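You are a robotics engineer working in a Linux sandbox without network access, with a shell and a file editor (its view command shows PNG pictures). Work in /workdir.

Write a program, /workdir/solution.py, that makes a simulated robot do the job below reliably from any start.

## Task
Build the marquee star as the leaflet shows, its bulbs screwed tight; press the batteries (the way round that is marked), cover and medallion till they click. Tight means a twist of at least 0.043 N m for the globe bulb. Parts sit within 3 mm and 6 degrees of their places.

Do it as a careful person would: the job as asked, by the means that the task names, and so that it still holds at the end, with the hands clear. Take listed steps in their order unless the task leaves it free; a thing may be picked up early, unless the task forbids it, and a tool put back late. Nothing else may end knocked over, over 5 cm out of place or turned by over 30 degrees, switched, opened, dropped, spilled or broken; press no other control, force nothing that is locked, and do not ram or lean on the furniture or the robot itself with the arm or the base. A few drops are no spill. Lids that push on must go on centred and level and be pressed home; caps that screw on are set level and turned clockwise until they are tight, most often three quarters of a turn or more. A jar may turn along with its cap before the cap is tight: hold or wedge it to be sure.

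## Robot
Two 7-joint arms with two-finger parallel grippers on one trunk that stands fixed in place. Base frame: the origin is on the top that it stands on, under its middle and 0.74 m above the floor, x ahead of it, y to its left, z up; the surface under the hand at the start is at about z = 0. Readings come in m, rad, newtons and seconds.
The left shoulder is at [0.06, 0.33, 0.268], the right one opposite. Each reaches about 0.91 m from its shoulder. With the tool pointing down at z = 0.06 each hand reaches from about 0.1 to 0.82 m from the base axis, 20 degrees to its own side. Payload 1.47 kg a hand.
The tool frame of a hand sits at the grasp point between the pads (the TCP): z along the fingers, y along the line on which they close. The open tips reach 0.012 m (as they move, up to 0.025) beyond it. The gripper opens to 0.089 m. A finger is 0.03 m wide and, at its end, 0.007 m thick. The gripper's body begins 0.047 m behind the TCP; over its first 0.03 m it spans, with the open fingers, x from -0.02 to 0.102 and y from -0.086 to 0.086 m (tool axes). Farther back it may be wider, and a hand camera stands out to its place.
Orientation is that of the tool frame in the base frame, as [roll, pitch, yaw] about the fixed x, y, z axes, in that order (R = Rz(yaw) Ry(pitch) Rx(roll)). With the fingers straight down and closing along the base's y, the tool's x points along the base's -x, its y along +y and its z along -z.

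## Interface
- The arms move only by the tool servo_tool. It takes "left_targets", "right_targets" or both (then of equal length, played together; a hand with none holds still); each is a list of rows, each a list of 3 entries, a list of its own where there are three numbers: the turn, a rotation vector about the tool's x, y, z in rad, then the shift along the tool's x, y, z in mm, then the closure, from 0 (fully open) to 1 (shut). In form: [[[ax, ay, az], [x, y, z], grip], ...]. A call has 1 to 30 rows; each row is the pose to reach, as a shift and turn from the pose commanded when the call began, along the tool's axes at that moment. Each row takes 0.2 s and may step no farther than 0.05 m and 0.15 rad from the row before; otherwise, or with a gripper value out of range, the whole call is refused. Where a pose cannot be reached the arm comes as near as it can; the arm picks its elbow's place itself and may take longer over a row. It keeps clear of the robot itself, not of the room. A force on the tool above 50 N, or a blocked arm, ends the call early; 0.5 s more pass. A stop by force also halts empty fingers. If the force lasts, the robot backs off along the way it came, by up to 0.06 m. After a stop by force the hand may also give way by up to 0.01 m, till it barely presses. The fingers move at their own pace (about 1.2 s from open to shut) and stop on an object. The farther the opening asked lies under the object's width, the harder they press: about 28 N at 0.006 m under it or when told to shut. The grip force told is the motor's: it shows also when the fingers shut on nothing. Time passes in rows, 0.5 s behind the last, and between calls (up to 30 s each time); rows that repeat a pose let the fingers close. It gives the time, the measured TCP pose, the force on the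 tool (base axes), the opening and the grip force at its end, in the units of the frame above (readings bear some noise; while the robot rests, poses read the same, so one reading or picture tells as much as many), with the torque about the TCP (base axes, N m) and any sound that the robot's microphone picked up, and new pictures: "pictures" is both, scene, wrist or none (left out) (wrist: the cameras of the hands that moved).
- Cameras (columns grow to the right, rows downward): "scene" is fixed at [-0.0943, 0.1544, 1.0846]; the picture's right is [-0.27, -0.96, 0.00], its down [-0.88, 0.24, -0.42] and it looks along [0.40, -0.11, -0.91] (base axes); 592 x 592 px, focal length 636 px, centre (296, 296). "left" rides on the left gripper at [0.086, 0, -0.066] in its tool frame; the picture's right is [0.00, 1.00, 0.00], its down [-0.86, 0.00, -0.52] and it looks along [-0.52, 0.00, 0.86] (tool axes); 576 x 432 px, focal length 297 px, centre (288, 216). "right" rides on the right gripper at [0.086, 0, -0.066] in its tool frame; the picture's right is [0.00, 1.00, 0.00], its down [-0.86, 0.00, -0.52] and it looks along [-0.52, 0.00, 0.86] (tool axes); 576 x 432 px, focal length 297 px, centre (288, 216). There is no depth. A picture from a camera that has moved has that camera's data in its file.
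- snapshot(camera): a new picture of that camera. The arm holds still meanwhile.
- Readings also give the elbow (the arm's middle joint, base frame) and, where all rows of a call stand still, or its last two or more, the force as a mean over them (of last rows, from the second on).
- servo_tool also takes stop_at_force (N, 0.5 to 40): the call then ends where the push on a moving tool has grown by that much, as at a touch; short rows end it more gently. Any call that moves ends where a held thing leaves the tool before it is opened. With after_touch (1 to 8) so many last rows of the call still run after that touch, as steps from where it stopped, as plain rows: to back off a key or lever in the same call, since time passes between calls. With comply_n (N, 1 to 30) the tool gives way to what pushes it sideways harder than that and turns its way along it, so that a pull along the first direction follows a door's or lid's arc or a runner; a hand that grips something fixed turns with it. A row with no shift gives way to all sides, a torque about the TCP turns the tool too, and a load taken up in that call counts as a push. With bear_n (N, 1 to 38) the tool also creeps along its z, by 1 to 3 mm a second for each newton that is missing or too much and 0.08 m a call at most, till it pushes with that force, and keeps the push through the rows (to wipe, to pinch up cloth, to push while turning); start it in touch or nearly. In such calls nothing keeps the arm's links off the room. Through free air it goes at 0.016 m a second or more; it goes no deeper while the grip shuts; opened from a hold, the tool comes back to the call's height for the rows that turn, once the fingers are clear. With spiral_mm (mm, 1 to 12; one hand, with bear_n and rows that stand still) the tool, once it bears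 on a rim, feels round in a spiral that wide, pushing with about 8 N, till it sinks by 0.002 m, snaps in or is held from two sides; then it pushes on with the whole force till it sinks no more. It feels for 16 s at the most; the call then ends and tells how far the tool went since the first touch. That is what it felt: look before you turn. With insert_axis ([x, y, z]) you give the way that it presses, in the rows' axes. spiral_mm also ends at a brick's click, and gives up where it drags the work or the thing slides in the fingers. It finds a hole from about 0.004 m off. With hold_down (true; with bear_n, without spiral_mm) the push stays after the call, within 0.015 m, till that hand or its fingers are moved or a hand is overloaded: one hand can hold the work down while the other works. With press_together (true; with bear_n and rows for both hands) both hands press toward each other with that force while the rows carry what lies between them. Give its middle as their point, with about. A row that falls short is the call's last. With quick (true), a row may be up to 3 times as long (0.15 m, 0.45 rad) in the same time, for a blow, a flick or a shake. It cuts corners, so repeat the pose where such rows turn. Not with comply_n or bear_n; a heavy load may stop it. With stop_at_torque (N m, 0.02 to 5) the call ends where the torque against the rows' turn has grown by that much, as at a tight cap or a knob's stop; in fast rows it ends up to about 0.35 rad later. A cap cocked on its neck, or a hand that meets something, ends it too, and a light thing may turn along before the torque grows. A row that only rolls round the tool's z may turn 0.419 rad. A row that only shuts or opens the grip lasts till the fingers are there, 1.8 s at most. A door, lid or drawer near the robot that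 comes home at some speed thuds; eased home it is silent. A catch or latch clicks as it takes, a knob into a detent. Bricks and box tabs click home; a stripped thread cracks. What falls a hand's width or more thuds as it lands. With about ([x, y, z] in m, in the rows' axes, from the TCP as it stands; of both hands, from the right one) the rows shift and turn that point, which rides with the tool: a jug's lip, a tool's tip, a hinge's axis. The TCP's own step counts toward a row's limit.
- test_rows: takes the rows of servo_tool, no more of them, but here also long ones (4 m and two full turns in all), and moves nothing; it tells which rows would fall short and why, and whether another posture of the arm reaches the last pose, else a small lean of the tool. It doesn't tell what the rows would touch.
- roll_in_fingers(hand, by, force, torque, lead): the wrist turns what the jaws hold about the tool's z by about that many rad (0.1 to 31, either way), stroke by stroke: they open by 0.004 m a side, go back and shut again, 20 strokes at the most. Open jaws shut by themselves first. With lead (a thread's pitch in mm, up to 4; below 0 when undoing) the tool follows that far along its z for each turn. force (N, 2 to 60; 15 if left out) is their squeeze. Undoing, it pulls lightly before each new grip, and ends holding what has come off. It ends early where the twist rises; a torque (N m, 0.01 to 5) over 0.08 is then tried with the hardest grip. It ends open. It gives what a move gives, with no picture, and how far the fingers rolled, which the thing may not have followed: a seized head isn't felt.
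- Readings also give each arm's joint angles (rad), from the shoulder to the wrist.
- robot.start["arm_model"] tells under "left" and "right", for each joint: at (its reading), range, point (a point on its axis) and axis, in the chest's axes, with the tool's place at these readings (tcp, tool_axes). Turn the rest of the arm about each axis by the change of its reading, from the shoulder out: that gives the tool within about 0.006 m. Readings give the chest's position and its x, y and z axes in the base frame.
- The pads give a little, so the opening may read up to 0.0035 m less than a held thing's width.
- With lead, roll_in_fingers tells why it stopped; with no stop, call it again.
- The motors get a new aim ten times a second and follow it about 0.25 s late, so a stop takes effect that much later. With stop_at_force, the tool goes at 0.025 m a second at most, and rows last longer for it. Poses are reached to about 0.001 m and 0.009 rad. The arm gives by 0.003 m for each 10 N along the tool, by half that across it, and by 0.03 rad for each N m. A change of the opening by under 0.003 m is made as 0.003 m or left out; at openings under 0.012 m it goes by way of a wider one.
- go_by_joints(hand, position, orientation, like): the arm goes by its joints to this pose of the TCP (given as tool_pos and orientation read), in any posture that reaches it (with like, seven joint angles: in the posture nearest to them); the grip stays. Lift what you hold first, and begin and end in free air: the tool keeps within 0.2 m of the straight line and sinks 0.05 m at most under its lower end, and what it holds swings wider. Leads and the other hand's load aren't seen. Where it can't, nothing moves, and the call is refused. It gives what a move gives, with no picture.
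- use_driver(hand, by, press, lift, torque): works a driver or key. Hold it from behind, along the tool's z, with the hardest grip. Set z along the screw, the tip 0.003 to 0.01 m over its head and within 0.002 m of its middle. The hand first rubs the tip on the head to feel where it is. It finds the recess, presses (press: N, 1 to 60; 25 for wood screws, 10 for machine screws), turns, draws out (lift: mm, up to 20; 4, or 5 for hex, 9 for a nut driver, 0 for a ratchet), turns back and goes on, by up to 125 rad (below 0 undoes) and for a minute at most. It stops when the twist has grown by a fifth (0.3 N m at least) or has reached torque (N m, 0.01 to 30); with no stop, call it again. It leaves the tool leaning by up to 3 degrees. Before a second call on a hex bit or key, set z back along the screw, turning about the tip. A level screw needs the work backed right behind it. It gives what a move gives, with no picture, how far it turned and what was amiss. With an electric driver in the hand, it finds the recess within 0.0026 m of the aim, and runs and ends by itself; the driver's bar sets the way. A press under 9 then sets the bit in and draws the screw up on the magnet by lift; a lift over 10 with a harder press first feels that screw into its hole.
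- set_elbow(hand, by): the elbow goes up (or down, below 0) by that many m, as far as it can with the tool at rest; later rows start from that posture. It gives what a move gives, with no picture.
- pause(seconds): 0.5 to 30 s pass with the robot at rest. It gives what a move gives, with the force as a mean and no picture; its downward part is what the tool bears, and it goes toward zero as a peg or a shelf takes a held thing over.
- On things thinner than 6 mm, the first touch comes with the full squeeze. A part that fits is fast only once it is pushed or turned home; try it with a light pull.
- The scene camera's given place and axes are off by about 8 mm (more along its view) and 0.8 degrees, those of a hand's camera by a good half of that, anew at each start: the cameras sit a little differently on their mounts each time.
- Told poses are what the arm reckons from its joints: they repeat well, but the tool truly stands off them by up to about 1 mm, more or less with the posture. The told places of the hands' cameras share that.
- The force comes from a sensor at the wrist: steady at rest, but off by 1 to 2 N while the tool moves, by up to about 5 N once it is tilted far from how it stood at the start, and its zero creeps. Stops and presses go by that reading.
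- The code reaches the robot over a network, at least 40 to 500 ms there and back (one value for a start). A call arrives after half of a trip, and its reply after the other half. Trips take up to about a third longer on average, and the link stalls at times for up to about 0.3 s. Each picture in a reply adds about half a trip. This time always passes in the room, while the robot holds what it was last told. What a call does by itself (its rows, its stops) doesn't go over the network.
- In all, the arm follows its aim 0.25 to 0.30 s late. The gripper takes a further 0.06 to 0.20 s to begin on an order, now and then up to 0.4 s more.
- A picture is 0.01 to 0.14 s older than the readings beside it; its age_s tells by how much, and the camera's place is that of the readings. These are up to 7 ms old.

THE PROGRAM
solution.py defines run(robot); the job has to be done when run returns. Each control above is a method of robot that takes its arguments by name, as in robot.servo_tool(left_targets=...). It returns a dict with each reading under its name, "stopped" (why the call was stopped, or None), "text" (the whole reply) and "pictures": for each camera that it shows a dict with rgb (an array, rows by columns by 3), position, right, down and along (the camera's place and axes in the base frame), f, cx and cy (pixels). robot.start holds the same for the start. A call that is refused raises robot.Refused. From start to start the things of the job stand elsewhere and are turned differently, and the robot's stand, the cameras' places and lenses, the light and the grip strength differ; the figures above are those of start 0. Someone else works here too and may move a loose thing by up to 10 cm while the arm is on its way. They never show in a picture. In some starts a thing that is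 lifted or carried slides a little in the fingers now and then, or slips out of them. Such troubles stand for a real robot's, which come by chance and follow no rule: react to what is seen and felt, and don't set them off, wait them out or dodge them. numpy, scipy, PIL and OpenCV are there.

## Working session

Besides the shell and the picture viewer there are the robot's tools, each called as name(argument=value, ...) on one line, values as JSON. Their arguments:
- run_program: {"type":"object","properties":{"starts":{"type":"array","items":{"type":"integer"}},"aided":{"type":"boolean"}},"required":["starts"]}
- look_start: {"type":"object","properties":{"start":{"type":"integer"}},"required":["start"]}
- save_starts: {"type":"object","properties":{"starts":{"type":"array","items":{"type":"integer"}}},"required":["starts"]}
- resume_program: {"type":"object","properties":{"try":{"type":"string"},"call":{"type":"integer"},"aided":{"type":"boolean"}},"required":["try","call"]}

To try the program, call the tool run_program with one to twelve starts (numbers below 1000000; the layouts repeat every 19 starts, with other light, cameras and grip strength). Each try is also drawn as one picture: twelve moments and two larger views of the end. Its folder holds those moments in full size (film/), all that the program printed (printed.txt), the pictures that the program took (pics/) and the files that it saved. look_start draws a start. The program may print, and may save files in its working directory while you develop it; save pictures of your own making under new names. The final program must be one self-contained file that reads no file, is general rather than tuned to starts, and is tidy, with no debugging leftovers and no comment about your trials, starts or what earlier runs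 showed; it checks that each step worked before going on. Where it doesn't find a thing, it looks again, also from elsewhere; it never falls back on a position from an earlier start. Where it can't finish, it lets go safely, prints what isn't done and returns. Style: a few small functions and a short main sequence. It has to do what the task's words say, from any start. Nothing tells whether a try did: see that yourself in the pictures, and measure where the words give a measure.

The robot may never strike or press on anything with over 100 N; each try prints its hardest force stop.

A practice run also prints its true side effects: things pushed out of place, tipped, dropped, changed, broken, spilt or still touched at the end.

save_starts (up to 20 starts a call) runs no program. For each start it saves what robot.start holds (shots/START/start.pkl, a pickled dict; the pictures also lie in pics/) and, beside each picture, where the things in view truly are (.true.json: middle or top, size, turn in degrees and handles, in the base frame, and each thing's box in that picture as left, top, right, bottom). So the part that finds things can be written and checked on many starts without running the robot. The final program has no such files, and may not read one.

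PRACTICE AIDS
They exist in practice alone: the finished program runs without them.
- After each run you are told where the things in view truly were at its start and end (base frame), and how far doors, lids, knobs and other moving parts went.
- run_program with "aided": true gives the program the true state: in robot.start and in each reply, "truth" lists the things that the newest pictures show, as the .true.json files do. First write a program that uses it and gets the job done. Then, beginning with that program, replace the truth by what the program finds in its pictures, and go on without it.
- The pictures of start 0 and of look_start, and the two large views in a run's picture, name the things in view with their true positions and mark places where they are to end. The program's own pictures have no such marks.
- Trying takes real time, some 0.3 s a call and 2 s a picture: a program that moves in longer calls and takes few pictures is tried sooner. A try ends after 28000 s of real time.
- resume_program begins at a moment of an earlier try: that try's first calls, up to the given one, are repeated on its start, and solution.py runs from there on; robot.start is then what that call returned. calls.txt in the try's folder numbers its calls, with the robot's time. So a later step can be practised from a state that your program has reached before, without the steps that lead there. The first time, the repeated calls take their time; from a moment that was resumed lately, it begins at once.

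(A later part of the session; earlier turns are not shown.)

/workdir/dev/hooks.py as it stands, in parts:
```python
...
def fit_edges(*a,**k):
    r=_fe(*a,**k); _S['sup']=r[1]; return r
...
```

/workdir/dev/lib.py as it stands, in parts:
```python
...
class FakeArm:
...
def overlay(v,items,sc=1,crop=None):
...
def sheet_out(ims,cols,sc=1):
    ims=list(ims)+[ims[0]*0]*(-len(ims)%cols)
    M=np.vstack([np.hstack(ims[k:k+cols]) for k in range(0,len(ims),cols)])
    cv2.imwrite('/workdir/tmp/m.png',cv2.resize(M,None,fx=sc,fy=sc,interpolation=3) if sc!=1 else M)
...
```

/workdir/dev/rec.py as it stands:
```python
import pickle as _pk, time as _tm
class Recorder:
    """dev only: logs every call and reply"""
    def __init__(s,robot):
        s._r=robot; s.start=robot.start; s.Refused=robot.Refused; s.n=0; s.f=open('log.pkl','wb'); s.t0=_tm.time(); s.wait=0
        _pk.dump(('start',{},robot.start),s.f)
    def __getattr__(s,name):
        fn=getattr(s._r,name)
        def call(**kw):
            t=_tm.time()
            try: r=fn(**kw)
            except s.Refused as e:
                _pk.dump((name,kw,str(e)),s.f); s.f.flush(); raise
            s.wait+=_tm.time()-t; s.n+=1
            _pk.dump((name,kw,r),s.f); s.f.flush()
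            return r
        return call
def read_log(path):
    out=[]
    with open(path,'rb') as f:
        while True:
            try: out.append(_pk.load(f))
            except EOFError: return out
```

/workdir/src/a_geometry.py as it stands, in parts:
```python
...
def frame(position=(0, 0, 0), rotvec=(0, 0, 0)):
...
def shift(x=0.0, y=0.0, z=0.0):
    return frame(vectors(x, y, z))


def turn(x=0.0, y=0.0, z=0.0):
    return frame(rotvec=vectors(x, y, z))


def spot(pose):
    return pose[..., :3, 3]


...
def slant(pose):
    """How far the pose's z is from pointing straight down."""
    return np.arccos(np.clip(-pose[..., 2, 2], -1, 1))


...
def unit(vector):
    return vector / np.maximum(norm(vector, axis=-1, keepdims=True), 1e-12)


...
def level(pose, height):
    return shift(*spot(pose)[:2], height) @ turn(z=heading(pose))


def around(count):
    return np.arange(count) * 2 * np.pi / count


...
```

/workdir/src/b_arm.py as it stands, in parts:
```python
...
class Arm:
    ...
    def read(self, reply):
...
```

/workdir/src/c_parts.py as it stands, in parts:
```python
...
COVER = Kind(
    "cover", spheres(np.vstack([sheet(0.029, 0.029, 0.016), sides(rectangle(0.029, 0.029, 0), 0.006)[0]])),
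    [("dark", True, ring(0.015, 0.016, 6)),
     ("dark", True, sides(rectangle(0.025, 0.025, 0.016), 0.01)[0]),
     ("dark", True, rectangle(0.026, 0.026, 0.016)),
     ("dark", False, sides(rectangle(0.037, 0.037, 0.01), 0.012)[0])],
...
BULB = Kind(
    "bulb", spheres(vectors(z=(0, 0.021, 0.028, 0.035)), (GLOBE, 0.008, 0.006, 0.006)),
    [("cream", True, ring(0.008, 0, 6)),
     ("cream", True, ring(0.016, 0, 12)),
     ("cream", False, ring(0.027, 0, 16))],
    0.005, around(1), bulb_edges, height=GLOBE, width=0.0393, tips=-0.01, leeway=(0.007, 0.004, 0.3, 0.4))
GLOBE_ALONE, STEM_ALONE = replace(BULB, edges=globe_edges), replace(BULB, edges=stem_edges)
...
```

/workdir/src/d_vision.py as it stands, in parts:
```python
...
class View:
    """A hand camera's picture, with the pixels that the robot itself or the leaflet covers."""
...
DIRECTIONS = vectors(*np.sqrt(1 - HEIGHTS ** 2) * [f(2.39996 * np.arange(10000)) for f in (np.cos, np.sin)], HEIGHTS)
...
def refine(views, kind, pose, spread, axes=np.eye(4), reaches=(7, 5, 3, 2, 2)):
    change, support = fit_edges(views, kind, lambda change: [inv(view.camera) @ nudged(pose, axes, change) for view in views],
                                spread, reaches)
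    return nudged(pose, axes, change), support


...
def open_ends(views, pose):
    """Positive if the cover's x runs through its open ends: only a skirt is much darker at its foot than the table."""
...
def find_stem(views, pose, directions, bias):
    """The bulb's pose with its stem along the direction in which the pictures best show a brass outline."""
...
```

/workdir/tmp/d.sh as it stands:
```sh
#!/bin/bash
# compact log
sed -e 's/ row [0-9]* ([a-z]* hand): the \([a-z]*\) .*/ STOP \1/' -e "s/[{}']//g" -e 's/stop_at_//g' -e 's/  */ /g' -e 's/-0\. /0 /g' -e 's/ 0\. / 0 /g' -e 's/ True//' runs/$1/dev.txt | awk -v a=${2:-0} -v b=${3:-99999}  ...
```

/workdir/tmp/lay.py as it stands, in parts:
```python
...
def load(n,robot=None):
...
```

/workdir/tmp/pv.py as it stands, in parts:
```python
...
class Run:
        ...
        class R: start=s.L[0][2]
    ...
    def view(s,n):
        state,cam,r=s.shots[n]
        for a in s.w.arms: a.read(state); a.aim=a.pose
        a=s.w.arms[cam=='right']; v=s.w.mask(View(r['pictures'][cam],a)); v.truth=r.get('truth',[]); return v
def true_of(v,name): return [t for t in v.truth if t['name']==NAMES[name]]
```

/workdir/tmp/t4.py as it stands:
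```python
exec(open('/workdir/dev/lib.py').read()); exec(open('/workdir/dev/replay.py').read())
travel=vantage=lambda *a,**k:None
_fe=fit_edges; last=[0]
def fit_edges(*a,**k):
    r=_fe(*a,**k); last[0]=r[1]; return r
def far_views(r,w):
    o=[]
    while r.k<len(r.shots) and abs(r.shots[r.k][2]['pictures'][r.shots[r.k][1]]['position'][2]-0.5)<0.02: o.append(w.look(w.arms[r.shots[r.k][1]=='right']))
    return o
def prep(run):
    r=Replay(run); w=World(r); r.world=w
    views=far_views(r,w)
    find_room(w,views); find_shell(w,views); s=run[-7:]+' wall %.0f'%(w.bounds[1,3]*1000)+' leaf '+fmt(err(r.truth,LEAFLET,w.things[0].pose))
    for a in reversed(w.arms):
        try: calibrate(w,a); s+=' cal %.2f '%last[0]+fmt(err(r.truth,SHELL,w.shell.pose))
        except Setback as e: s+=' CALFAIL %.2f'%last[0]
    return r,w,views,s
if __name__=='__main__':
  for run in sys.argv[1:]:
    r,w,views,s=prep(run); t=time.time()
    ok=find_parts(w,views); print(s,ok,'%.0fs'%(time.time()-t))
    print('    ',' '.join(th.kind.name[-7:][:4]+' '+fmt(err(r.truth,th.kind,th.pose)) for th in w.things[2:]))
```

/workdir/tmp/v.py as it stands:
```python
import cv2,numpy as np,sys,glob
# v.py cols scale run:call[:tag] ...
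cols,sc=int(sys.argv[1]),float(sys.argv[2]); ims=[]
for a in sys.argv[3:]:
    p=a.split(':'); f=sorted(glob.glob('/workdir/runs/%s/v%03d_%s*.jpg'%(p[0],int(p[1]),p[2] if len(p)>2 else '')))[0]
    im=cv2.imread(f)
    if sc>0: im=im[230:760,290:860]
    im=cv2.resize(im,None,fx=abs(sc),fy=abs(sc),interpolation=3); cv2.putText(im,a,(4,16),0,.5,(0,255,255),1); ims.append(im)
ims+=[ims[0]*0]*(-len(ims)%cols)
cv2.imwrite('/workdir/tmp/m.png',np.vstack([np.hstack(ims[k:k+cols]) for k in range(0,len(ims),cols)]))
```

```bash
cd /workdir && cat tmp/pv.py
```

```text
# helper: calibrated views at given calls
exec(open('/workdir/tmp/t4.py').read().split("if __name__")[0])
import os
class Run:
    def __init__(s,run):
        s.run='/workdir/runs/'+run; s.L=read_log(s.run+'/log.pkl'); s.shots={}; s.states={}; n=0; state=s.L[0][2]
        for name,kw,r in s.L[1:]:
            if isinstance(r,str): continue
            n+=1
            if 'left_tool_pos' in r: state=r
            s.states[n]=state
            if name=='snapshot': s.shots[n]=(state,kw['camera'],r)
        f=s.run+'/cal.pkl'
        if not os.path.exists(f):
            r,w,views,_=prep(s.run); pickle.dump(([a.mount for a in w.arms],w.table,w.bounds,w.covered,w.things[0].pose,w.shell.pose),open(f,'wb'))
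        mounts,table,bounds,covered,leaf,shell=pickle.load(open(f,'rb'))
        class R: start=s.L[0][2]
        s.w=w=World(R); w.table,w.bounds,w.covered=table,bounds,covered; w.shell=Thing(SHELL,shell); w.things=[Thing(LEAFLET,leaf),w.shell]
        for a,m in zip(w.arms,mounts): a.mount=m; a.doubt=0.001
    def view(s,n):
        state,cam,r=s.shots[n]
        for a in s.w.arms: a.read(state); a.aim=a.pose
        a=s.w.arms[cam=='right']; v=s.w.mask(View(r['pictures'][cam],a)); v.truth=r.get('truth',[]); return v
def true_of(v,name): return [t for t in v.truth if t['name']==NAMES[name]]
```

```bash
cd /workdir && export OMP_NUM_THREADS=1 OPENBLAS_NUM_THREADS=1 && cat > tmp/cv2_.py <<'E'
exec(open('/workdir/tmp/pv.py').read())
import glob,re
YAW={56:-20,57:22,58:-132,59:-33,60:-80,61:-57,62:-103,63:-123,64:-24,65:-92,68:60,72:30}
out=[]
for d in sorted(glob.glob(sys.argv[1])):
    run=d[5:]; R=Run(run); seen=False
    for l in open(d+'/dev.txt'):
        if 'hold cover' in l and run[:3]=='021': break
        if 'see cover True' in l:
            c=int(l.split()[0]); v=R.view(c); a=v.arm
            x=np.array(l.split('[')[1].split(']')[0].split(),float)
            ts=true_of(v,'cover'); yaw=ts[0]['yaw'] if ts else YAW.get(int(run.split('start')[1]))
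            if yaw is None: continue
            off=(x[5]-yaw+45)%90-45
            out.append(dict(run=run,c=c,x=x,yaw=x[5]-round((x[5]-yaw)/90)*90,off=off,pic=R.shots[c][2]['pictures'][a.name],pose=a.pose,width=a.width,mount=a.mount))
pickle.dump(out,open(sys.argv[2],'wb')); print(len(out))
E
(timeout 570 python tmp/cv2_.py 'runs/021_*' tmp/cv21.pkl &  timeout 570 python tmp/cv2_.py 'runs/01[69]_*' tmp/cv19.pkl; wait)
```

```text
58
103
```

```bash
cd /workdir && export OMP_NUM_THREADS=1 OPENBLAS_NUM_THREADS=1 && cat > tmp/cv3.py <<'E'
exec(open('/workdir/dev/lib.py').read())
D=pickle.load(open('tmp/cv19.pkl','rb'))+pickle.load(open('tmp/cv21.pkl','rb'))
rows=[]
for d in D:
    if d['x'][2]>3: continue
    v=View(d['pic'],FakeArm(d['pose'],d['width'],d['mount'])); pose=frame(d['x'][:3]/1000)@turn(z=np.radians(d['yaw']))
    pose,sup=refine([v],COVER,pose,(0.002,0.002,0.0007,0.003,0.003,0.05)); pose=level(pose,0)
    f=[unit(spot(v.camera)-spot(s@shift(x=0.029)))@s[:3,0] for s in pose@turn(z=around(4))]
    rows.append((max(f),open_ends([v],pose),open_ends([v],pose@turn(z=np.pi/2)),'skirt' if np.argmax(f)%2 else 'open',norm(spot(v.camera)-spot(pose)),d['run'],d['c'],d['off']))
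rows.sort()
for r in rows:
    if r[1]<0.02 and (r[0]>0.3 or r[1]<-0.002): print('%.2f %6.3f %6.3f %s %.2f %s %d %.0f'%r)
F=np.array([r[:2] for r in rows])
for a in np.arange(0,0.9,0.1): m=(F[:,0]>=a)&(F[:,0]<a+.1); print('%.1f'%a,m.sum(),np.round(np.percentile(F[m,1],[0,25,50,100]),3).tolist() if m.any() else '')
E
python tmp/cv3.py
```

```text
0.28 -0.021  0.021 skirt 0.16 019_start35 148 1
0.46 -0.677  0.677 skirt 0.10 019_start35 146 1
0.0 4 [0.0, 0.0, 0.0, 0.0]
0.1 11 [0.0, 0.0, 0.0, 0.0]
0.2 25 [-0.021, 0.015, 0.016, 0.089]
0.3 43 [0.041, 0.089, 0.12, 0.235]
0.4 15 [-0.677, 0.175, 0.317, 1.136]
0.5 28 [0.045, 0.339, 0.463, 1.195]
0.6 12 [0.153, 0.418, 0.535, 1.502]
0.7 5 [0.789, 1.142, 1.186, 1.644]
0.8 0 
```

```bash
cd /workdir && sed -n 1,60p src/c_parts.py; sed -n 120,200p src/c_parts.py; bash tmp/d.sh 019_start35 125 165
```

```text
# ---------------------------------------------------------------- the parts

@dataclass(eq=False)
class Kind:
    name: str
    solid: np.ndarray        # spheres that fill it
    probes: list             # (colour, whether it should show, points) groups that tell it; the first is its middle
    step: float              # how finely to search for it
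    turns: np.ndarray        # the headings to try in a search
    edges: object = None     # gives (points, directions, colour that is stronger inside) groups for an eye point
    twins: np.ndarray = field(default_factory=lambda: np.eye(4)[None])  # turns that leave its outline as it is
    marks: tuple = ()        # probes that tell the twins apart
    badge: tuple = ()        # a colour and its points, by which the mounted part marks the shell
    height: float = 0.0      # of its origin over what it rests on
    width: float = 0.0       # where it is gripped
    tips: float = 0.0        # how high the fingertips end there, in its own frame
    leeway: tuple = ()       # by how much a grip may be shifted along the tool's x and z and turned about them


RED, BLUE, YELLOW = np.array([(1, 0, 0), (0, 0, 1), (0, 0.65, -1)])
FIFTHS = turn(z=around(5))
SOCKETS = ring(0.072, 0, 5)
HOLES = np.array([(-.0665, .03, 0), (0, .03, 0), (.0665, .03, 0), (-.0333, -.03, 0), (.0333, -.03, 0)])
STANDS = frame(HOLES + (0, 0, 0.046), (0, np.pi, 0))
GLOBE = 0.02


def copies(points, places):
    return (points + places[:, None]).reshape(-1, 3)


def circle(radius, z, places=np.zeros((1, 3)), count=24):
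    """Edge points of level circles; a negative radius makes holes."""
    return copies(ring(abs(radius), z, count), places), np.tile(np.cross((0, 0, radius), ring(1, 0, count)), (len(places), 1))


def silhouette(points, eye, step=0.003):
    """The outline of the convex hull of the points as it is seen from the eye."""
    sight = unit(points.mean(0) - eye)
    across = unit(np.cross(sight, (0.3, 0.5, 0.1)))
    rays = (points - eye) / ((points - eye) @ sight)[:, None]
    return sides(points[ConvexHull(rays @ np.c_[across, np.cross(across, sight)]).vertices], step)


def shell_edges(eye):
    return [(*sides(star(0.1345, 0.0677, 0.042), 0.006), RED)]


def face_edges(eye):
    return [(*sides(star(0.125, 0.063, 0.0025), 0.006), BLUE), (*circle(-0.011, 0.0025, SOCKETS, 12), BLUE)]


def holder_edges(eye):
    return [(*sides(rectangle(0.095, 0.055, 0.019), 0.008), RED), (*circle(-0.0065, 0.019, HOLES, 12), RED)]


def cover_edges(eye):
    foot, along = sides(rectangle(0.029, 0.029, 0), 0.002)
    shown = (abs(foot[:, 1]) > 0.0285) & (eye[1] * np.sign(foot[:, 1]) > 0.06)
    return [(*sides(rectangle(0.0286, 0.0286, 0.016), 0.002), None), (foot[shown], along[shown], None)]
SHELL = Kind(
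    "shell",
    spheres(np.vstack([*(sides(star(0.133, 0.0665, z), 0.005)[0] for z in (0.041, 0.027, 0.013)),
                       star(0.1335, 0.066, 0.041), copies(ring(0.0085, 0.035, 10), SOCKETS),
                       copies(ring(0.0135, 0.027, 14), SOCKETS),
                       grid(np.linspace(-0.025, 0.025, 11), (-0.0277, 0.0277), 0.0203)]), 0.001),
    [("table", False, ring(0.05, 0.03, 10)),
     ("gold", True, sides(star(0.1305, 0.066, 0.042), 0.03)[0]),
     ("table", False, ring(0.12, 0.042, 5)),
     ("table", True, sides(star(0.155, 0.08, 0.042), 0.03)[0])],
    0.012, around(50)[:10], shell_edges, FIFTHS,
    marks=(("red", True, grid((-0.015, 0.015), (-0.0145, -0.012, -0.0095), 0.007)),))
FACE = Kind(
    "face",
    spheres(np.vstack([*(sides(star(0.125 * part, 0.063 * part, 0.002), 0.007)[0] for part in np.linspace(0.3, 1, 8)),
                       star(0.125, 0.063, 0.002), ring(0.013, 0.019, 12)])),
    [("white", True, ring(0.035, 0.003, 8)),
     ("white", True, sides(star(0.112, 0.056, 0.003), 0.04)[0]),
     ("white", False, sides(star(0.14, 0.071, 0.003), 0.04)[0]),
     ("white", False, copies(ring(0.005, 0.002, 3), SOCKETS))],
    0.01, around(50)[:10], face_edges, FIFTHS, width=0.026, tips=0.005, leeway=(0.005, 0.003, 0, 0.26))
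HOLDER = Kind(
    "holder", spheres(sheet(0.095, 0.055, 0.019)),
    [("wood", True, ring(0.018, 0.019, 6)),
     ("wood", True, sides(rectangle(0.089, 0.049, 0.019), 0.03)[0]),
     ("wood", False, sides(rectangle(0.106, 0.066, 0.012), 0.03)[0])],
    0.008, around(48)[:24], holder_edges, turn(z=around(2)),
    marks=(("wood", False, copies(ring(0.003, 0.019, 3), HOLES)),))
REST = Kind(
    "battery rest", spheres(sheet(0.035, 0.04, 0.004)),
    [("table", False, ring(0.02, 0.004, 6)),
     ("wood", True, grid((-.028, -.014, 0, .014, .028), (-.036, -.005, .005, .036), .004)),
     ("table", True, sides(rectangle(0.042, 0.047, 0.002), 0.02)[0])],
    0.007, around(24)[:12])
BATTERY = Kind(
    "battery", spheres(vectors(x=np.linspace(-0.018, 0.018, 7)), 0.007),
    [("blue", True, ring(0.003, 0.003, 4)),
     ("blue", True, grid(np.linspace(-0.021, 0.005, 5), (-0.0045, 0, 0.0045), 0.002)),
     ("red", True, grid((0.012, 0.021), (-0.0045, 0.0045), 0.002)),
     ("blue", False, sides(rectangle(0.031, 0.011, 0), 0.01)[0])],
    0.003, around(36), battery_edges, badge=("red", grid((0.012, 0.021), (-0.0045, 0.0045), -0.002)),
    height=0.007, width=0.0138, tips=-0.0045, leeway=(0.003, 0.002, 0.22, 0))
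COVER = Kind(
    "cover", spheres(np.vstack([sheet(0.029, 0.029, 0.016), sides(rectangle(0.029, 0.029, 0), 0.006)[0]])),
    [("dark", True, ring(0.015, 0.016, 6)),
     ("dark", True, sides(rectangle(0.025, 0.025, 0.016), 0.01)[0]),
     ("dark", True, rectangle(0.026, 0.026, 0.016)),
     ("dark", False, sides(rectangle(0.037, 0.037, 0.01), 0.012)[0])],
    0.005, around(32)[:8], cover_edges, width=0.0577, tips=0.005, leeway=(0.012, 0.003, 0, 0))
MEDALLION = Kind(
    "medallion", spheres(np.vstack([*(ring(0.021, z) for z in (0, 0.01, 0.02)), ring(0.011, 0.024, 12)])),
    [("blue", True, ring(0.017, 0.02, 12)),
     ("warm", True, ring(0.0075, 0.0235, 8)),
     ("blue", False, ring(0.031, 0.012, 12))],
    0.004, around(1), medallion_edges, width=0.0413, tips=0.005, leeway=(0.006, 0.005, 0, 0.26))
BULB = Kind(
    "bulb", spheres(vectors(z=(0, 0.021, 0.028, 0.035)), (GLOBE, 0.008, 0.006, 0.006)),
    [("cream", True, ring(0.008, 0, 6)),
     ("cream", True, ring(0.016, 0, 12)),
     ("cream", False, ring(0.027, 0, 16))],
    0.005, around(1), bulb_edges, height=GLOBE, width=0.0393, tips=-0.01, leeway=(0.007, 0.004, 0.3, 0.4))
GLOBE_ALONE, STEM_ALONE = replace(BULB, edges=globe_edges), replace(BULB, edges=stem_edges)

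# Where the parts lie in the shell before they are pressed or screwed home, in the order of the leaflet.
SEATS = {BATTERY: shift(x=(-0.015, 0.015), z=0.018) @ turn(z=-np.pi / 2),
         COVER: shift(z=(0.0102,)) @ turn(z=np.pi / 2),
         FACE: shift(z=(0.028,)),
         BULB: frame(SOCKETS + (0, 0, 0.0655), (0, np.pi, 0)),
         MEDALLION: shift(z=(0.033,))}


class Thing:
    """A thing in the room, with the parts that have been mounted on it."""

    def __init__(self, kind, pose):
        self.kind, self.pose = kind, pose
        self.shape, self.marks, self.parts = kind.solid, list(kind.marks), []

    def solid(self):
        return spheres(apply(self.pose, self.shape[:, :3]), self.shape[:, 3])

126 216 r force: 3 z 48.5 w 0.0 F 0.1 0.2 -0.1 Tz -0.01 q7 -1.88 STOP force
127 219 r bear_n: 10 z 43.9 w 0.0 F -0.8 -0.5 8.3 Tz -0.02 q7 -1.88 heard: snap
127 219 MOUNTED battery
128 220 == fit_cover
128 220 == inspect
132 226 see cover sup 0.98 [109.4 35.5 0 0. 0 168.6] moved 2.5 err 1/-0/1
132 226 choose cover [109.4 35.5 0 ] (left, tilt 14) 0.2s
140 240 see cover sup 0.85 [110.8 35.5 0 0. 0 168.5] moved 1.5 err 1/0/0
140 240 choose cover [110.8 35.5 0 ] (left, tilt 14) 0.2s
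146 250 see cover sup 0.95 [190.5 91.9 0 0. 0 77.8] moved 108.6 err 1/0/-89
147 253 NO GRIP w 72.2
148 253 see cover sup 0.24 [189.9 94.6 0 0. 0 77.8] moved 2.7 err 2/0/-89
148 253 choose cover [189.9 94.6 0 ] (right, tilt 0) 0.1s
156 266 see cover sup 0.93 [189.8 93.1 0 0. 0 167.8] moved 47.2 err 0/0/1
156 266 choose cover [189.8 93.1 0 ] (right, tilt 0) 0.1s
160 272 see cover sup 0.93 [190.2 93.6 0 0. 0 168. ] moved 0.6 err 1/0/1
160 272 choose cover [190.2 93.6 0 ] (right, tilt 0) 0.1s
```

```bash
cd /workdir && bash tmp/d.sh 021_start65 268 500 | grep -vE "bear_n|aim-poseX" | cut -c1-140 | head -120
```

```text
272 403 MOUNTED bulb
274 406 == fit_bulb
274 406 == stand_bulb
274 406 choose 3.5 bulb [449.3 -5.7 18.3] None 0.4s
274 406 choose 3.5 bulb [ 455.2 -128.1 21. ] None 0.9s
274 406 choose 3.5 bulb [570.3 -87.4 16.2] (right, tilt 29) 0.7s
280 416 see bulb sup 0.84 [528.8 -49.9 17.3 180. 54.6 -45.1] moved 56.6 err nan/nan/nan
280 416 choose 3.5 bulb [528.8 -49.9 17.3] (right, tilt 29) 1.0s
283 419 see bulb sup 0.65 [538.3 -57.3 15.2 180. 66.4 -47.3] moved 13.7 err nan/nan/nan
283 419 choose 3.5 bulb [538.3 -57.3 15.2] (right, tilt 29) 1.4s
286 422 see bulb sup 0.66 [538.5 -57.6 14.3 180. 66.4 -47.3] moved 1.0 err nan/nan/nan
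286 422 choose 3.5 bulb [538.5 -57.6 14.3] (right, tilt 29) 0.9s
291 428 see bulb sup 0.57 [538.5 -57.3 14.6 180. 66.4 -47.3] moved 0.5 err nan/nan/nan
292 430 gripped w 39.1
297 436 hold bulb sup 0.39 change [ 2.5 0.6 -5. -2.1 -1.1 1.6] err nan/nan/nan
297 436 see holder sup 1.00 [ 369.9 -104.5 0 0. 0 86.5] moved 0.3 err nan/nan/nan
300 443 hold bulb sup 0.31 change [ 0.4 0 -0.2 2.1 1.1 -1.6] err nan/nan/nan
300 443 see holder sup 0.78 [ 369.5 -104.4 0 0. 0 86.6] moved 0.4 err nan/nan/nan
302 450 lower: over seat -7.4 off [ 0.9 0.2 -7.4 -0.1 0 -0.1] aim-pose [ 0.4 0.4 -0.1 -0.2 -0.1 0 ]
305 456 lower: over seat -6.6 off [ 0.3 0.2 -6.6 -0.1 0 -0.1] aim-pose [ 0 0. 0 0. 0 0.]
308 461 lower: over seat -7.5 off [ 0.5 -0.1 -7.5 0 0.2 0 ] aim-pose [ 0 0. 0 0 0 -0.]
311 466 lower: over seat -6.6 off [ 0.1 -0.8 -6.6 -0.4 -0.2 0 ] aim-pose [ 0 0. 0 0 0 0.]
314 472 lower: over seat -7.5 off [-0.3 0.3 -7.5 0.1 -0.1 0 ] aim-pose [ 0 0. 0 0 0 -0.]
317 478 lower: over seat -7.5 off [-0.2 -0.7 -7.5 0.1 -0.1 0 ] aim-pose [ 0 0. 0 0. 0 -0.]
322 481 hold bulb sup 0.39 change [-0.3 -0.1 0.4 -3.2 -2. 2.5] err nan/nan/nan
322 481 see holder sup 1.00 [ 370. -104.3 0 0. 0 86.5] moved 0.5 err nan/nan/nan
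325 488 hold bulb sup 0.31 change [ 0.1 0.1 0.1 3.2 2. -2.5] err nan/nan/nan
325 488 see holder sup 0.72 [ 369.7 -104.8 0 0. 0 86.6] moved 0.6 err nan/nan/nan
327 495 lower: over seat -6.5 off [ 0.1 0.3 -6.5 0.4 0 0.2] aim-pose [ 0.1 0 0.2 0.2 0.1 0.1]
330 500 lower: over seat -6.5 off [-0.3 -0.1 -6.5 -0.3 0.3 0.2] aim-pose [ 0 0. 0 0. 0 -0.]
333 506 lower: over seat -7.3 off [ 0.4 -0.5 -7.3 -0.2 -0.2 0.1] aim-pose [ 0 0. 0 0 0 -0.]
336 511 lower: over seat -7.2 off [ 0.5 0.3 -7.2 0.3 -0.1 -0.4] aim-pose [0. 0 0. 0 0. 0.]
339 517 lower: over seat -6.7 off [-0.3 -0.1 -6.7 -0.4 0.3 0.2] aim-pose [ 0 0. 0 0 0 0.]
342 522 lower: over seat -7.3 off [ 0.3 0.1 -7.3 0 0.1 -0.3] aim-pose [ 0 0. 0 0 0 -0.]
347 525 hold bulb sup 0.42 change [-0.3 -0.2 -0.8 -3.1 -2.6 2.4] err nan/nan/nan
347 525 see holder sup 1.00 [ 369.9 -104.5 0 0. 0 86.5] moved 0.4 err nan/nan/nan
350 532 hold bulb sup 0.34 change [ 0.1 0 -0.1 3.1 2.6 -2.4] err nan/nan/nan
350 532 see holder sup 0.94 [ 369.6 -104.8 0 0. 0 86.7] moved 0.4 err nan/nan/nan
352 540 lower: over seat -7.1 off [ 0.3 0.4 -7.1 0.1 0.4 0.1] aim-pose [ 0.5 0.2 -0.2 0.1 0.2 0.1]
355 546 lower: over seat -6.9 off [-0.2 0.2 -6.9 0.1 -0.1 0.1] aim-pose [ 0 0. 0 0 0 0.]
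358 551 lower: over seat -7.4 off [ 0.4 0.2 -7.4 0.1 -0.1 0.1] aim-pose [ 0 0. 0 0. 0 -0.]
361 556 lower: over seat -7.3 off [ 0.4 0.5 -7.3 0.3 -0.1 0.2] aim-pose [0. 0 0. 0 0. 0.]
364 562 lower: over seat -7.1 off [-0.4 -0.2 -7.1 -0.4 0.3 0.2] aim-pose [ 0 0. 0 0 0 -0.]
367 567 lower: over seat -7.2 off [0 0.1 -7.2 -0.2 0.2 0.3] aim-pose [ 0 0. 0 0 0 -0.]
372 571 hold bulb sup 0.40 change [-0.3 0.4 0.2 -2.5 -1.5 1.9] err nan/nan/nan
372 571 see holder sup 1.00 [ 370.1 -104.6 0 0. 0 86.6] moved 0.5 err nan/nan/nan
375 577 hold bulb sup 0.33 change [ 0.6 -0.2 0 2.5 1.5 -1.9] err nan/nan/nan
375 577 see holder sup 0.82 [ 369.8 -104.6 0 0. 0 86.7] moved 0.3 err nan/nan/nan
377 585 lower: over seat -7.1 off [-0.1 0 -7.1 0 -0.1 -0.1] aim-pose [-0.3 0.3 -0.2 -0.1 -0.2 -0.1]
380 590 lower: over seat -7.2 off [-0.2 0.2 -7.2 0 -0.1 -0.1] aim-pose [ 0 0. 0 0. 0 -0.]
383 596 lower: over seat -6.9 off [ 0.1 -0.1 -6.9 -0.1 0.3 0.3] aim-pose [ 0 0. 0 0. 0 -0.]
386 601 lower: over seat -7.5 off [ 0.8 0.1 -7.5 0 -0.1 -0.1] aim-pose [ 0 0. 0 0 0 -0.]
389 607 lower: over seat -7.8 off [-0.3 0.5 -7.8 0 -0.1 -0.1] aim-pose [ 0 0. 0 0 0 0.]
392 612 lower: over seat -6.6 off [ 0.7 0 -6.6 0.1 -0.2 0.3] aim-pose [0. 0 0. 0 0. 0.]
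394 614 SETBACK in stand_bulb : the bulb does not go into its place
394 614 == clear_hands
395 617 == put_away
395 617 == stand_bulb
398 618 hold bulb sup 0.41 change [-0.2 -0.1 -0.1 -3. -2.4 2.3] err nan/nan/nan
398 618 see holder sup 1.00 [ 369.9 -104.4 0 0. 0 86.5] moved 0.3 err nan/nan/nan
401 623 hold bulb sup 0.38 change [ 0.8 0.1 0.3 0 0 0 ] err nan/nan/nan
401 623 see holder sup 0.35 [ 369.7 -104.5 0 0. 0 86.7] moved 0.2 err nan/nan/nan
403 631 lower: over seat -7.1 off [ 0 -0.3 -7.1 0.5 -0.2 0 ] aim-pose [0 -0.1 -0.2 0.2 -0.1 -0.1]
406 636 lower: over seat -7.1 off [ 0 -0.1 -7.1 -0.2 0.1 0 ] aim-pose [ 0 0. 0 0 0 -0.]
409 642 lower: over seat -6.7 off [ 0.5 -0.3 -6.7 -0.2 0.1 0 ] aim-pose [ 0 0. 0 0 0 -0.]
412 648 r force: 3 z 49.2 w 37.9 F 0.2 -0.1 -0.6 Tz -0.01 q7 -0.46 STOP force
412 648 lower: over seat -7.3 off [-0.1 0.7 -7.3 -0.2 0.1 0 ] aim-pose [ 0 0. 0 0 0 0.]
415 653 lower: over seat -6.4 off [ 0.3 -0.4 -6.4 0.4 -0.1 -0.1] aim-pose [ 0 0. 0 0 0 -0.]
418 658 lower: over seat -7.1 off [ 0.4 -0.2 -7.1 -0.2 0.2 -0.1] aim-pose [ 0 0. 0 0. 0 -0.]
423 662 hold bulb sup 0.47 change [-0.6 0 -0.4 -2.5 12.1 1. ] err nan/nan/nan
423 662 see holder sup 1.00 [ 369.7 -104.4 0 0. 0 86.6] moved 0.1 err nan/nan/nan
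426 665 hold bulb sup 0.41 change [-0.8 -1.4 1. 3.9 -7.1 -2.8] err nan/nan/nan
426 665 see holder sup 0.98 [ 370.3 -104.1 0 0. 0 86.8] moved 0.6 err nan/nan/nan
429 670 hold bulb sup 0.40 change [ 0.8 1. -1. -0.9 -5. 1. ] err nan/nan/nan
429 670 see holder sup 0.97 [ 370.2 -103.7 0 0. 0 86.7] moved 0.4 err nan/nan/nan
431 675 lower: over seat -6.6 off [ 0.7 0.1 -6.6 0 0 -0.2] aim-pose [ 0.5 0.2 -0.1 -0.2 0.3 -0.2]
434 680 lower: over seat -6.6 off [ 1.1 0.6 -6.6 -0.1 0 -0.2] aim-pose [ 0 0. 0 0. 0 -0.]
437 686 lower: over seat -6.5 off [-0.2 0.8 -6.5 -0.1 0.1 0.3] aim-pose [ 0 0. 0 0. 0 -0.]
440 691 lower: over seat -6.5 off [ 0.3 0.4 -6.5 0.4 0.2 -0.2] aim-pose [ 0 0. 0 0 0 0.]
443 696 lower: over seat -6.2 off [ 0.3 0.7 -6.2 -0.2 0.1 0.3] aim-pose [ 0 0. 0 0 0 -0.]
446 701 lower: over seat -6.9 off [-0.2 0 -6.9 0 -0.4 -0.2] aim-pose [ 0 0. 0 0. 0 0.]
451 704 hold bulb sup 0.35 change [ 0.6 -0.4 -0.4 -0.2 0 0.2] err nan/nan/nan
451 704 see holder sup 0.98 [ 370.1 -103.8 0 0. 0 86.7] moved 0.2 err nan/nan/nan
454 711 hold bulb sup 0.39 change [-0.9 0.2 0.7 -0.5 0 0.3] err nan/nan/nan
454 711 see holder sup 0.99 [ 370. -103.7 0 0. 0 86.6] moved 0.2 err nan/nan/nan
456 719 r force: 3 z 49.4 w 37.9 F 0.6 -0.3 -0.4 Tz 0.03 q7 -0.81 STOP force
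456 719 lower: over seat -6.5 off [-0.4 0.5 -6.5 0 -0.1 0.3] aim-pose [-0.2 0.1 0.3 0 0.1 0.2]
459 724 lower: over seat -5.9 off [ 0 0.9 -5.9 0.2 0.5 -0.2] aim-pose [ 0 0. 0 0 0 0.]
462 730 lower: over seat -6.4 off [ 0.6 0.7 -6.4 -0.2 -0.4 -0.1] aim-pose [ 0 0. 0 0 0 -0.]
465 735 lower: over seat -6.6 off [ 0 0.6 -6.6 0.3 -0.1 -0.1] aim-pose [ 0 0. 0 0. 0 -0.]
468 740 lower: over seat -6.1 off [ 0.9 0.1 -6.1 0.1 0.2 0.2] aim-pose [ 0 0. 0 0. 0 0.]
471 746 r force: 3 z 49.4 w 37.9 F 0.8 -0.4 -0.7 Tz 0.0 q7 -0.79 STOP force
471 746 lower: over seat -6.4 off [ 0.4 0.6 -6.4 -0.2 -0.4 -0.3] aim-pose [ 0 0. 0 0 0 0.]
476 749 hold bulb sup 0.38 change [ 0.6 -0.1 -0.7 0.8 0 -0.5] err nan/nan/nan
476 749 see holder sup 0.99 [ 370.3 -103.9 0 0. 0 86.7] moved 0.3 err nan/nan/nan
479 755 hold bulb sup 0.39 change [-1.1 -0.1 0.8 0 0 0 ] err nan/nan/nan
479 755 see holder sup 1.00 [ 370.1 -103.9 0 0. 0 86.6] moved 0.1 err nan/nan/nan
481 762 lower: over seat -6.7 off [ 0 -0.1 -6.7 0.1 0 0 ] aim-pose [-0.1 -0.2 0.4 0.2 -0.1 0.2]
484 767 lower: over seat -6.8 off [ 0.2 0.7 -6.8 0.1 0 0.1] aim-pose [0. 0 0. 0 0. 0.]
487 772 lower: over seat -7.0 off [ 0.5 -0.2 -7. 0.1 -0.1 0.1] aim-pose [0. 0 0. 0 0. 0.]
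490 778 r force: 3 z 48.8 w 37.9 F 0.8 -0.8 0.4 Tz 0.03 q7 -0.79 STOP force
490 778 lower: over seat -7.0 off [ 0 1.5 -7. 0.1 -0.1 0.1] aim-pose [0. 0 0. 0 0. 0.]
493 783 lower: over seat -6.7 off [ 0.1 0.1 -6.7 -0.4 -0.2 0 ] aim-pose [ 0 0. 0 0 0 0.]
496 788 lower: over seat -6.6 off [ 0.7 0.8 -6.6 0.1 0 -0.5] aim-pose [ 0 0. 0 0. 0 0.]
498 790 SETBACK in stand_bulb : the bulb does not go into its place
```

```bash
cd /workdir && python tmp/v.py 3 0.75 021_start65:280 021_start65:283 021_start65:286 021_start65:291 021_start65:297:held 021_start65:300:held; bash tmp/d.sh 021_start65 498 850 | grep -vE "bear_n|lower: over seat -[67]|see holder|see shell|torque" | cut -c1-130 | head -70
```

```text
498 790 SETBACK in stand_bulb : the bulb does not go into its place
506 803 == survey
551 856 parts leaflet 562 246 0; shell 344 173 0; holder 370 -104 0; battery rest 190 -55 0; medallion 107 160 0; bulb 450 -6 18; 
551 856 == fit_bulb
551 856 == stand_bulb
551 856 choose 3.5 bulb [449.7 -5.9 18. ] None 0.3s
551 856 choose 3.5 bulb [ 455.5 -128. 19.5] None 0.6s
551 856 choose 3.5 bulb [ 307.6 -298.7 19.2] (left, tilt 46) 2.0s
558 895 see bulb sup 0.91 [ 305.7 -297.4 17.4 180. 65.2 158.4] moved 4.0 err nan/nan/nan
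558 895 choose 3.5 bulb [ 305.7 -297.4 17.4] (left, tilt 37) 1.5s
563 902 see bulb sup 0.89 [ 305.8 -297.2 17.4 -180. 67.9 156.6] moved 1.7 err nan/nan/nan
564 904 gripped w 38.9
570 913 hold bulb sup 0.89 change [ 0.4 0.2 0.5 0.5 0.3 -0.2] err nan/nan/nan
573 918 hold bulb sup 0.88 change [-0.2 -0.3 0.1 0.1 -0.1 -0.1] err nan/nan/nan
575 923 l force: 3 z 58.7 w 38.9 F 0.6 -0.4 0.3 Tz -0.02 q7 0.41 STOP force
575 923 lower: over seat -1.5 off [ 0.4 0 -1.5 0 -0.3 0.1] aim-pose [-0.2 0 0.2 0.1 -0.1 0 ]
577 925 choose inf bulb [342.8 -34.5 44.5] (right, tilt 0) 0.4s
584 938 see bulb sup 0.99 [343.8 -35.6 45.2 180. 0.6 -35.1] moved 61.8 err nan/nan/nan
584 938 choose inf bulb [343.8 -35.6 45.2] (right, tilt 1) 0.4s
589 943 see bulb sup 0.77 [343.5 -35.3 45.3 180. 0 0 ] moved 18.4 err nan/nan/nan
590 945 gripped w 39.6
595 949 hold bulb sup 0.93 change [-0.3 -0.2 -0.2 0.1 1.2 0 ] err nan/nan/nan
598 954 hold bulb sup 0.96 change [-0.1 0 0.5 -0.2 2. 0 ] err nan/nan/nan
600 958 r force: 3 z 87.2 w 39.1 F 1.2 -0.4 -1.0 Tz 0.04 q7 2.46 STOP force
600 958 lower: over seat 3.8 off [ 0.5 -0.6 3.8 0.3 -0.1 -0.2] aim-pose [-0.1 -0.5 0.3 0.2 0 0.1]
603 963 r force: 3 z 82.6 w 39.1 F 0.5 -0.7 -0.1 Tz 0.05 q7 2.46 STOP force
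603 963 lower: over seat -0.9 off [ 0.9 -0.1 -0.9 -0.2 -0.1 0.4] aim-pose [ 0 0. 0 0. 0 -0.]
663 1058 MOUNTED bulb
665 1060 == fit_bulb
665 1060 == stand_bulb
665 1060 choose 3.5 bulb [449.7 -5.9 18. ] None 0.2s
665 1060 choose 3.5 bulb [ 455.5 -128. 19.5] None 0.7s
665 1060 choose 3.5 bulb [ 500.3 -247.2 19.3] (right, tilt 37) 0.9s
669 1065 see bulb sup 0.60 [ 500.7 -246.6 18.1 -180. 65.7 139.8] moved 1.5 err nan/nan/nan
669 1065 choose 3.5 bulb [ 500.7 -246.6 18.1] (right, tilt 37) 1.1s
674 1072 see bulb sup 0.75 [ 500.5 -246.5 18. 180. 61.2 5.8] moved 70.2 err nan/nan/nan
675 1073 NO GRIP w 54.0
676 1073 see bulb sup 0.70 [ 500.8 -246.5 17.9 180. 55.2 39.9] moved 18.1 err nan/nan/nan
676 1073 choose 3.5 bulb [ 500.8 -246.5 17.9] (right, tilt 29) 0.8s
679 1076 see bulb sup 0.66 [ 499.7 -246.6 18. 180. 66.4 37.7] moved 6.0 err nan/nan/nan
679 1076 choose 3.5 bulb [ 499.7 -246.6 18. ] (right, tilt 37) 0.7s
684 1082 see bulb sup 0.66 [ 499.6 -246.5 18. 180. 66.4 37.7] moved 0.2 err nan/nan/nan
685 1084 gripped w 39.1
690 1091 hold bulb sup 0.51 change [ 0.7 0.4 0.1 1.8 0 -1. ] err nan/nan/nan
693 1095 hold bulb sup 0.49 change [-0.3 -0.2 0.2 -1.8 0 1. ] err nan/nan/nan
698 1106 r force: 3 z 52.6 w 39.1 F -0.1 -0.1 -0.1 Tz 0.03 q7 0.13 STOP force
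715 1132 hold bulb sup 0.54 change [ 0.1 0.4 -0.2 1.7 0 -0.9] err nan/nan/nan
718 1136 hold bulb sup 0.48 change [-0.1 -0.4 -0.2 -1.7 0 0.9] err nan/nan/nan
740 1171 hold bulb sup 0.49 change [ 1.2 0.2 -0.8 -1.6 -0.2 0.9] err nan/nan/nan
743 1176 hold bulb sup 0.44 change [ 0.5 0.1 -0.2 1.6 0.2 -0.9] err nan/nan/nan
765 1211 hold bulb sup 0.46 change [-0.5 -0.3 -1.3 2.2 0.3 -1.3] err nan/nan/nan
768 1218 hold bulb sup 0.48 change [ 0.1 0.2 0.1 -2.2 -0.3 1.3] err nan/nan/nan
770 1223 r force: 3 z 52.5 w 37.9 F 0.2 -0.1 -0.2 Tz 0.03 q7 0.14 STOP force
773 1229 r force: 3 z 52.4 w 37.9 F 0.3 0.1 -0.2 Tz 0.05 q7 0.13 STOP force
776 1234 r force: 3 z 52.5 w 37.9 F 0.5 -0.3 0.2 Tz 0.03 q7 0.14 STOP force
779 1240 r force: 3 z 52.3 w 37.9 F 0.2 -0.4 -0.2 Tz 0.01 q7 0.14 STOP force
782 1245 r force: 3 z 52.5 w 37.9 F 0.4 -0.1 -0.2 Tz 0.05 q7 0.14 STOP force
785 1251 r force: 3 z 52.3 w 37.9 F 0.5 -0.3 -0.5 Tz 0.04 q7 0.14 STOP force
787 1253 SETBACK in stand_bulb : the bulb does not go into its place
787 1253 == clear_hands
788 1256 == put_away
788 1256 == stand_bulb
791 1257 hold bulb sup 0.49 change [ 0.7 -0.5 -0.8 0 0 0 ] err nan/nan/nan
794 1261 hold bulb sup 0.49 change [-0.1 0 0.1 0 0 0. ] err nan/nan/nan
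796 1267 r force: 3 z 52.6 w 37.9 F 0.2 -0.3 -0.1 Tz 0.02 q7 -0.07 STOP force
796 1267 lower: over seat -5.5 off [-0.5 -0.2 -5.5 -0.2 0.1 0 ] aim-pose [ 0.1 -0.3 -0.3 0.1 -0.1 0 ]
799 1272 lower: over seat -5.7 off [ 1.1 -0.5 -5.7 0 -0.2 0 ] aim-pose [ 0 0. 0 0. 0 -0.]
802 1277 r force: 3 z 52.7 w 37.9 F 0.2 0.1 -0.1 Tz 0.04 q7 -0.07 STOP force
802 1277 lower: over seat -5.4 off [ 0.4 0.2 -5.4 0.3 0.3 0 ] aim-pose [ 0 0. 0 0 0 -0.]
804 1280 == survey
```

View /workdir/tmp/m.png

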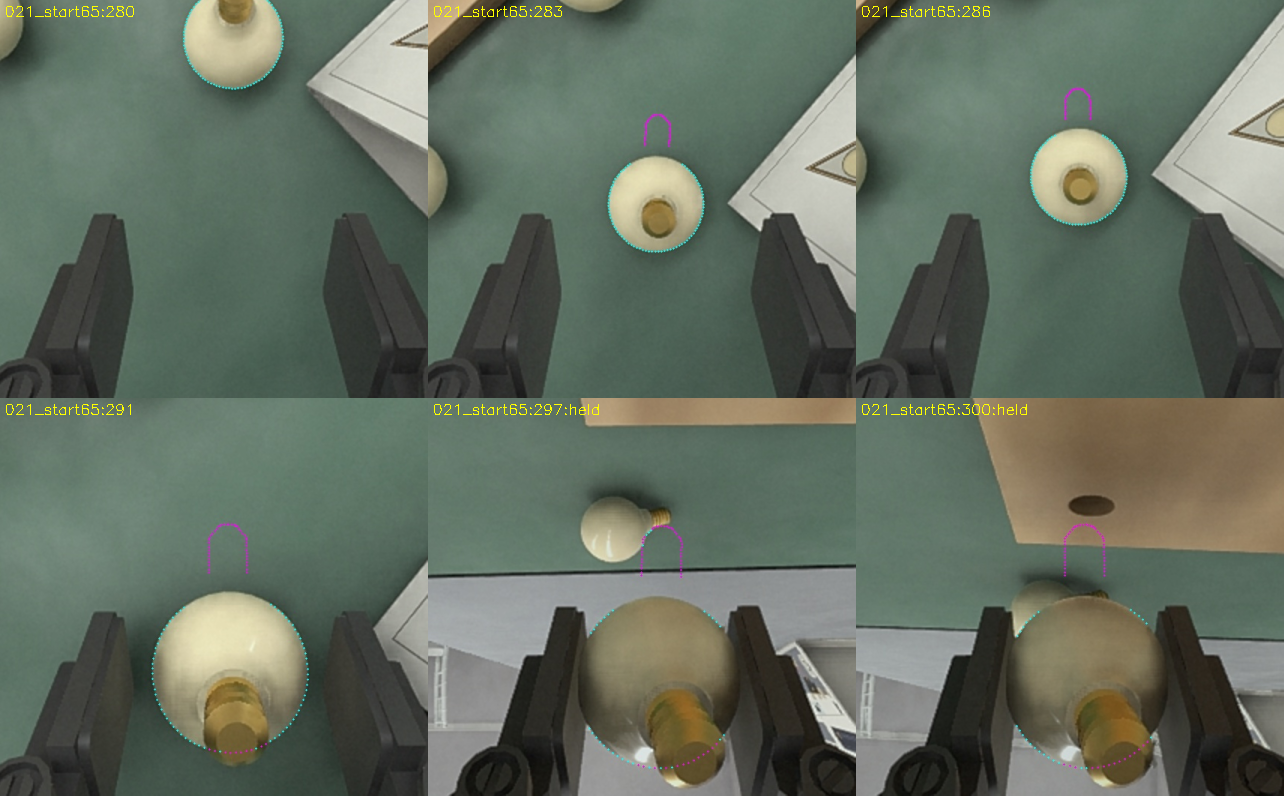

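```bash
cd /workdir && export OMP_NUM_THREADS=1 OPENBLAS_NUM_THREADS=1 && sed -n 60,119p src/c_parts.py; cat > tmp/bv0.py <<'E'
exec(open('/workdir/tmp/pv.py').read())
import glob,re
out=[]
for d in sorted(glob.glob(sys.argv[1])):
    run=d[5:]; R=Run(run)
    for l in open(d+'/dev.txt'):
        if 'see bulb True' in l:
            c=int(l.split()[0])
            x=np.array(l.split('[')[1].split(']')[0].split(),float)
            pose=frame(x[:3]/1000,Rotation.from_euler('xyz',x[3:],degrees=True).as_rotvec())
            if slant(pose)<0.45: continue
            v=R.view(c); a=v.arm; ts=true_of(v,'bulb'); t=min(ts,key=lambda t:norm(t['centre']-spot(pose))) if ts else None
            out.append(dict(run=run,c=c,est=pose,t=t,pic=R.shots[c][2]['pictures'][a.name],pose=a.pose,width=a.width,mount=a.mount,open=v.open))
pickle.dump(out,open(sys.argv[2],'wb')); print(len(out))
E
(timeout 570 python tmp/bv0.py 'runs/021_*' tmp/bv21.pkl &  timeout 570 python tmp/bv0.py 'runs/01[69]_*' tmp/bv19.pkl; wait)
```

```text
    return [(*sides(rectangle(0.0286, 0.0286, 0.016), 0.002), None), (foot[shown], along[shown], None)]


def medallion_edges(eye):
    points, along = circle(1, 0, count=40)
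    facing = points @ unit(eye)
    return [(points[shown] * radius + (0, 0, z), along[shown], inside) for radius, z, shown, inside
            in ((0.0207, 0, facing > 0.2, None), (0.0207, 0.0192, facing < 2, None), (0.0107, 0.0235, facing < 0.15, RED))]


def battery_edges(eye):
    bands = [apply(turn(y=np.pi / 2), ring(0.007, x)) for x in (-0.025, 0.0238, 0.0095)]
    groups = [(*silhouette(np.vstack(bands[:2]), eye), None)]
    for band in bands:
        outward = band * (0, 1, 1)
        shown = (unit(outward) * unit(eye - band)).sum(1) > 0.25
        groups.append((band[shown], np.cross((1, 0, 0), outward[shown]), None))
    return groups


def globe_edges(eye):
    sight, sine = unit(eye), GLOBE / norm(eye)
    across = unit(np.cross(sight, (0.3, 0.5, 0.1)))
    limb = GLOBE * ring(np.sqrt(1 - sine ** 2), sine, 96) @ np.array([across, np.cross(sight, across), sight])
    limb = limb[limb[:, 2] < 0.016]
    return [(limb, np.cross(sight, limb), None)]


def stem_edges(eye):
    stem, along = silhouette(np.vstack([ring(0.0054, 0.024), ring(0.0054, 0.0368), ring(0.003, 0.04)]), eye, 0.001)
    shown = beside_globe(stem, eye) & (stem[:, 2] > 0.0255)
    return [(stem[shown], along[shown], YELLOW)]


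def bulb_edges(eye):
    return globe_edges(eye) + stem_edges(eye)


def beside_globe(points, eye):
    """Whether points, given from the globe's middle, are not behind it."""
    return (norm(np.cross(unit(points - eye), eye), axis=-1) > GLOBE + 0.001) | (points @ eye > 0)


def leaflet_plane(across, up):
    points = grid(0, across, up)
    return points + vectors(x=0.55 * points[:, 2])


LEAFLET = Kind(
    "leaflet",
    spheres(np.vstack([leaflet_plane(np.linspace(-.205, .205, 29), np.linspace(.005, .26, 20)),
                       grid(np.linspace(0.01, 0.19, 13), (-0.205, 0.205), 0),
                       grid(0.19, (-0.205, 0.205), np.linspace(0, 0.05, 5))]), 0.008),
    [("table", False, ring(0.02, 0.02, 4)),
     ("white", True, leaflet_plane(np.linspace(-0.2, 0.2, 9), 0.007)),
     ("white", True, leaflet_plane((-0.203, 0.203), np.linspace(0.02, 0.25, 5))),
     ("table", False, leaflet_plane(np.linspace(-0.18, 0.18, 4), (0.05, 0.15, 0.24))),
     ("table", True, grid(-0.012, np.linspace(-0.2, 0.2, 9), 0)),
     ("table", True, leaflet_plane((-0.225, 0.225), (0.0, 0.015)))],
    0.02, around(36))
189
315
```

```bash
cd /workdir && export OMP_NUM_THREADS=1 OPENBLAS_NUM_THREADS=1 && cat > tmp/bv1.py <<'E'
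exec(open('/workdir/dev/lib.py').read())
D=pickle.load(open(sys.argv[1],'rb')); ims=[]; n=0; hist=[]
for d in D:
    v=View(d['pic'],FakeArm(d['pose'],d['width'],d['mount'])); v.open=d['open']; prior=d['est'][:3,2]
    L=DIRECTIONS[DIRECTIONS[:,2]>-0.72]
    p=find_stem([v],d['est'],L,-0.06*abs(L[:,2]+0.39).clip(0,1.2)-0.06*norm(L-prior,axis=1))
    sup=[fit_edges([v],STEM_ALONE,lambda c:[inv(v.camera)@q],[1],(2,))[1] for q in (d['est'],p)]
    ang=np.degrees(np.arccos(np.clip(p[:3,2]@prior,-1,1))); hist.append(sup[0])
    if ang>8 or sup[0]<0.2:
        print(d['run'],d['c'],'ang %.0f sup %.2f %.2f'%(ang,*sup),'slant %.0f -> %.0f'%(np.degrees(slant(d['est'])),np.degrees(slant(p))),d['t'] and d['t']['tilt'])
        im=overlay(v,[(BULB,p)],1,160); cv2.putText(im,'%s:%d'%(d['run'][-2:],d['c']),(2,12),0,.4,(0,255,255),1); ims.append(im)
print(np.histogram(hist,np.arange(0,1.11,.1))[0])
pickle.dump(ims,open(sys.argv[1]+'.ims','wb'))
E
(python tmp/bv1.py tmp/bv21.pkl > tmp/a.txt & python tmp/bv1.py tmp/bv19.pkl > tmp/b.txt; wait); cat tmp/a.txt tmp/b.txt; python - <<'E'
exec(open('/workdir/dev/lib.py').read())
ims=sum((pickle.load(open('tmp/bv%d.pkl.ims'%k,'rb')) for k in (21,19)),[]); sheet_out(ims[:48],8)
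E
```

```text
021_start56 807 ang 0 sup 0.00 0.00 slant 67 -> 67 None
021_start57 524 ang 23 sup 0.93 0.50 slant 78 -> 101 None
021_start58 698 ang 0 sup 0.00 0.00 slant 68 -> 68 None
021_start59 505 ang 10 sup 1.00 0.81 slant 71 -> 81 None
021_start60 395 ang 0 sup 0.00 0.00 slant 68 -> 68 None
021_start63 628 ang 0 sup 0.00 0.00 slant 67 -> 67 None
021_start65 280 ang 109 sup 0.36 0.76 slant 55 -> 164 None
021_start65 283 ang 114 sup 0.00 0.60 slant 66 -> 179 None
021_start65 286 ang 114 sup 0.00 0.56 slant 66 -> 179 None
021_start65 291 ang 114 sup 0.00 0.49 slant 66 -> 179 None
021_start65 669 ang 118 sup 0.00 0.63 slant 66 -> 157 None
021_start65 674 ang 99 sup 0.41 0.59 slant 61 -> 157 None
021_start65 676 ang 102 sup 0.15 0.68 slant 55 -> 157 None
021_start65 679 ang 92 sup 0.00 0.63 slant 66 -> 158 None
021_start65 684 ang 92 sup 0.00 0.54 slant 66 -> 159 None
021_start65 1122 ang 8 sup 0.95 0.58 slant 68 -> 75 None
021_start68 649 ang 0 sup 0.00 0.00 slant 68 -> 68 None
[11  1  3  3  3  9 10 30 44 57 18]
016_start17 300 ang 0 sup 0.00 0.00 slant 67 -> 67 67
019_start35 669 ang 10 sup 1.00 0.74 slant 117 -> 107 115
019_start49 623 ang 11 sup 0.90 0.72 slant 69 -> 80 67
019_start51 315 ang 0 sup 0.00 0.00 slant 67 -> 67 67
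019_start53 818 ang 28 sup 0.83 0.53 slant 69 -> 96 67
[ 2  0  0  1  4 10 33 65 86 96 18]
```

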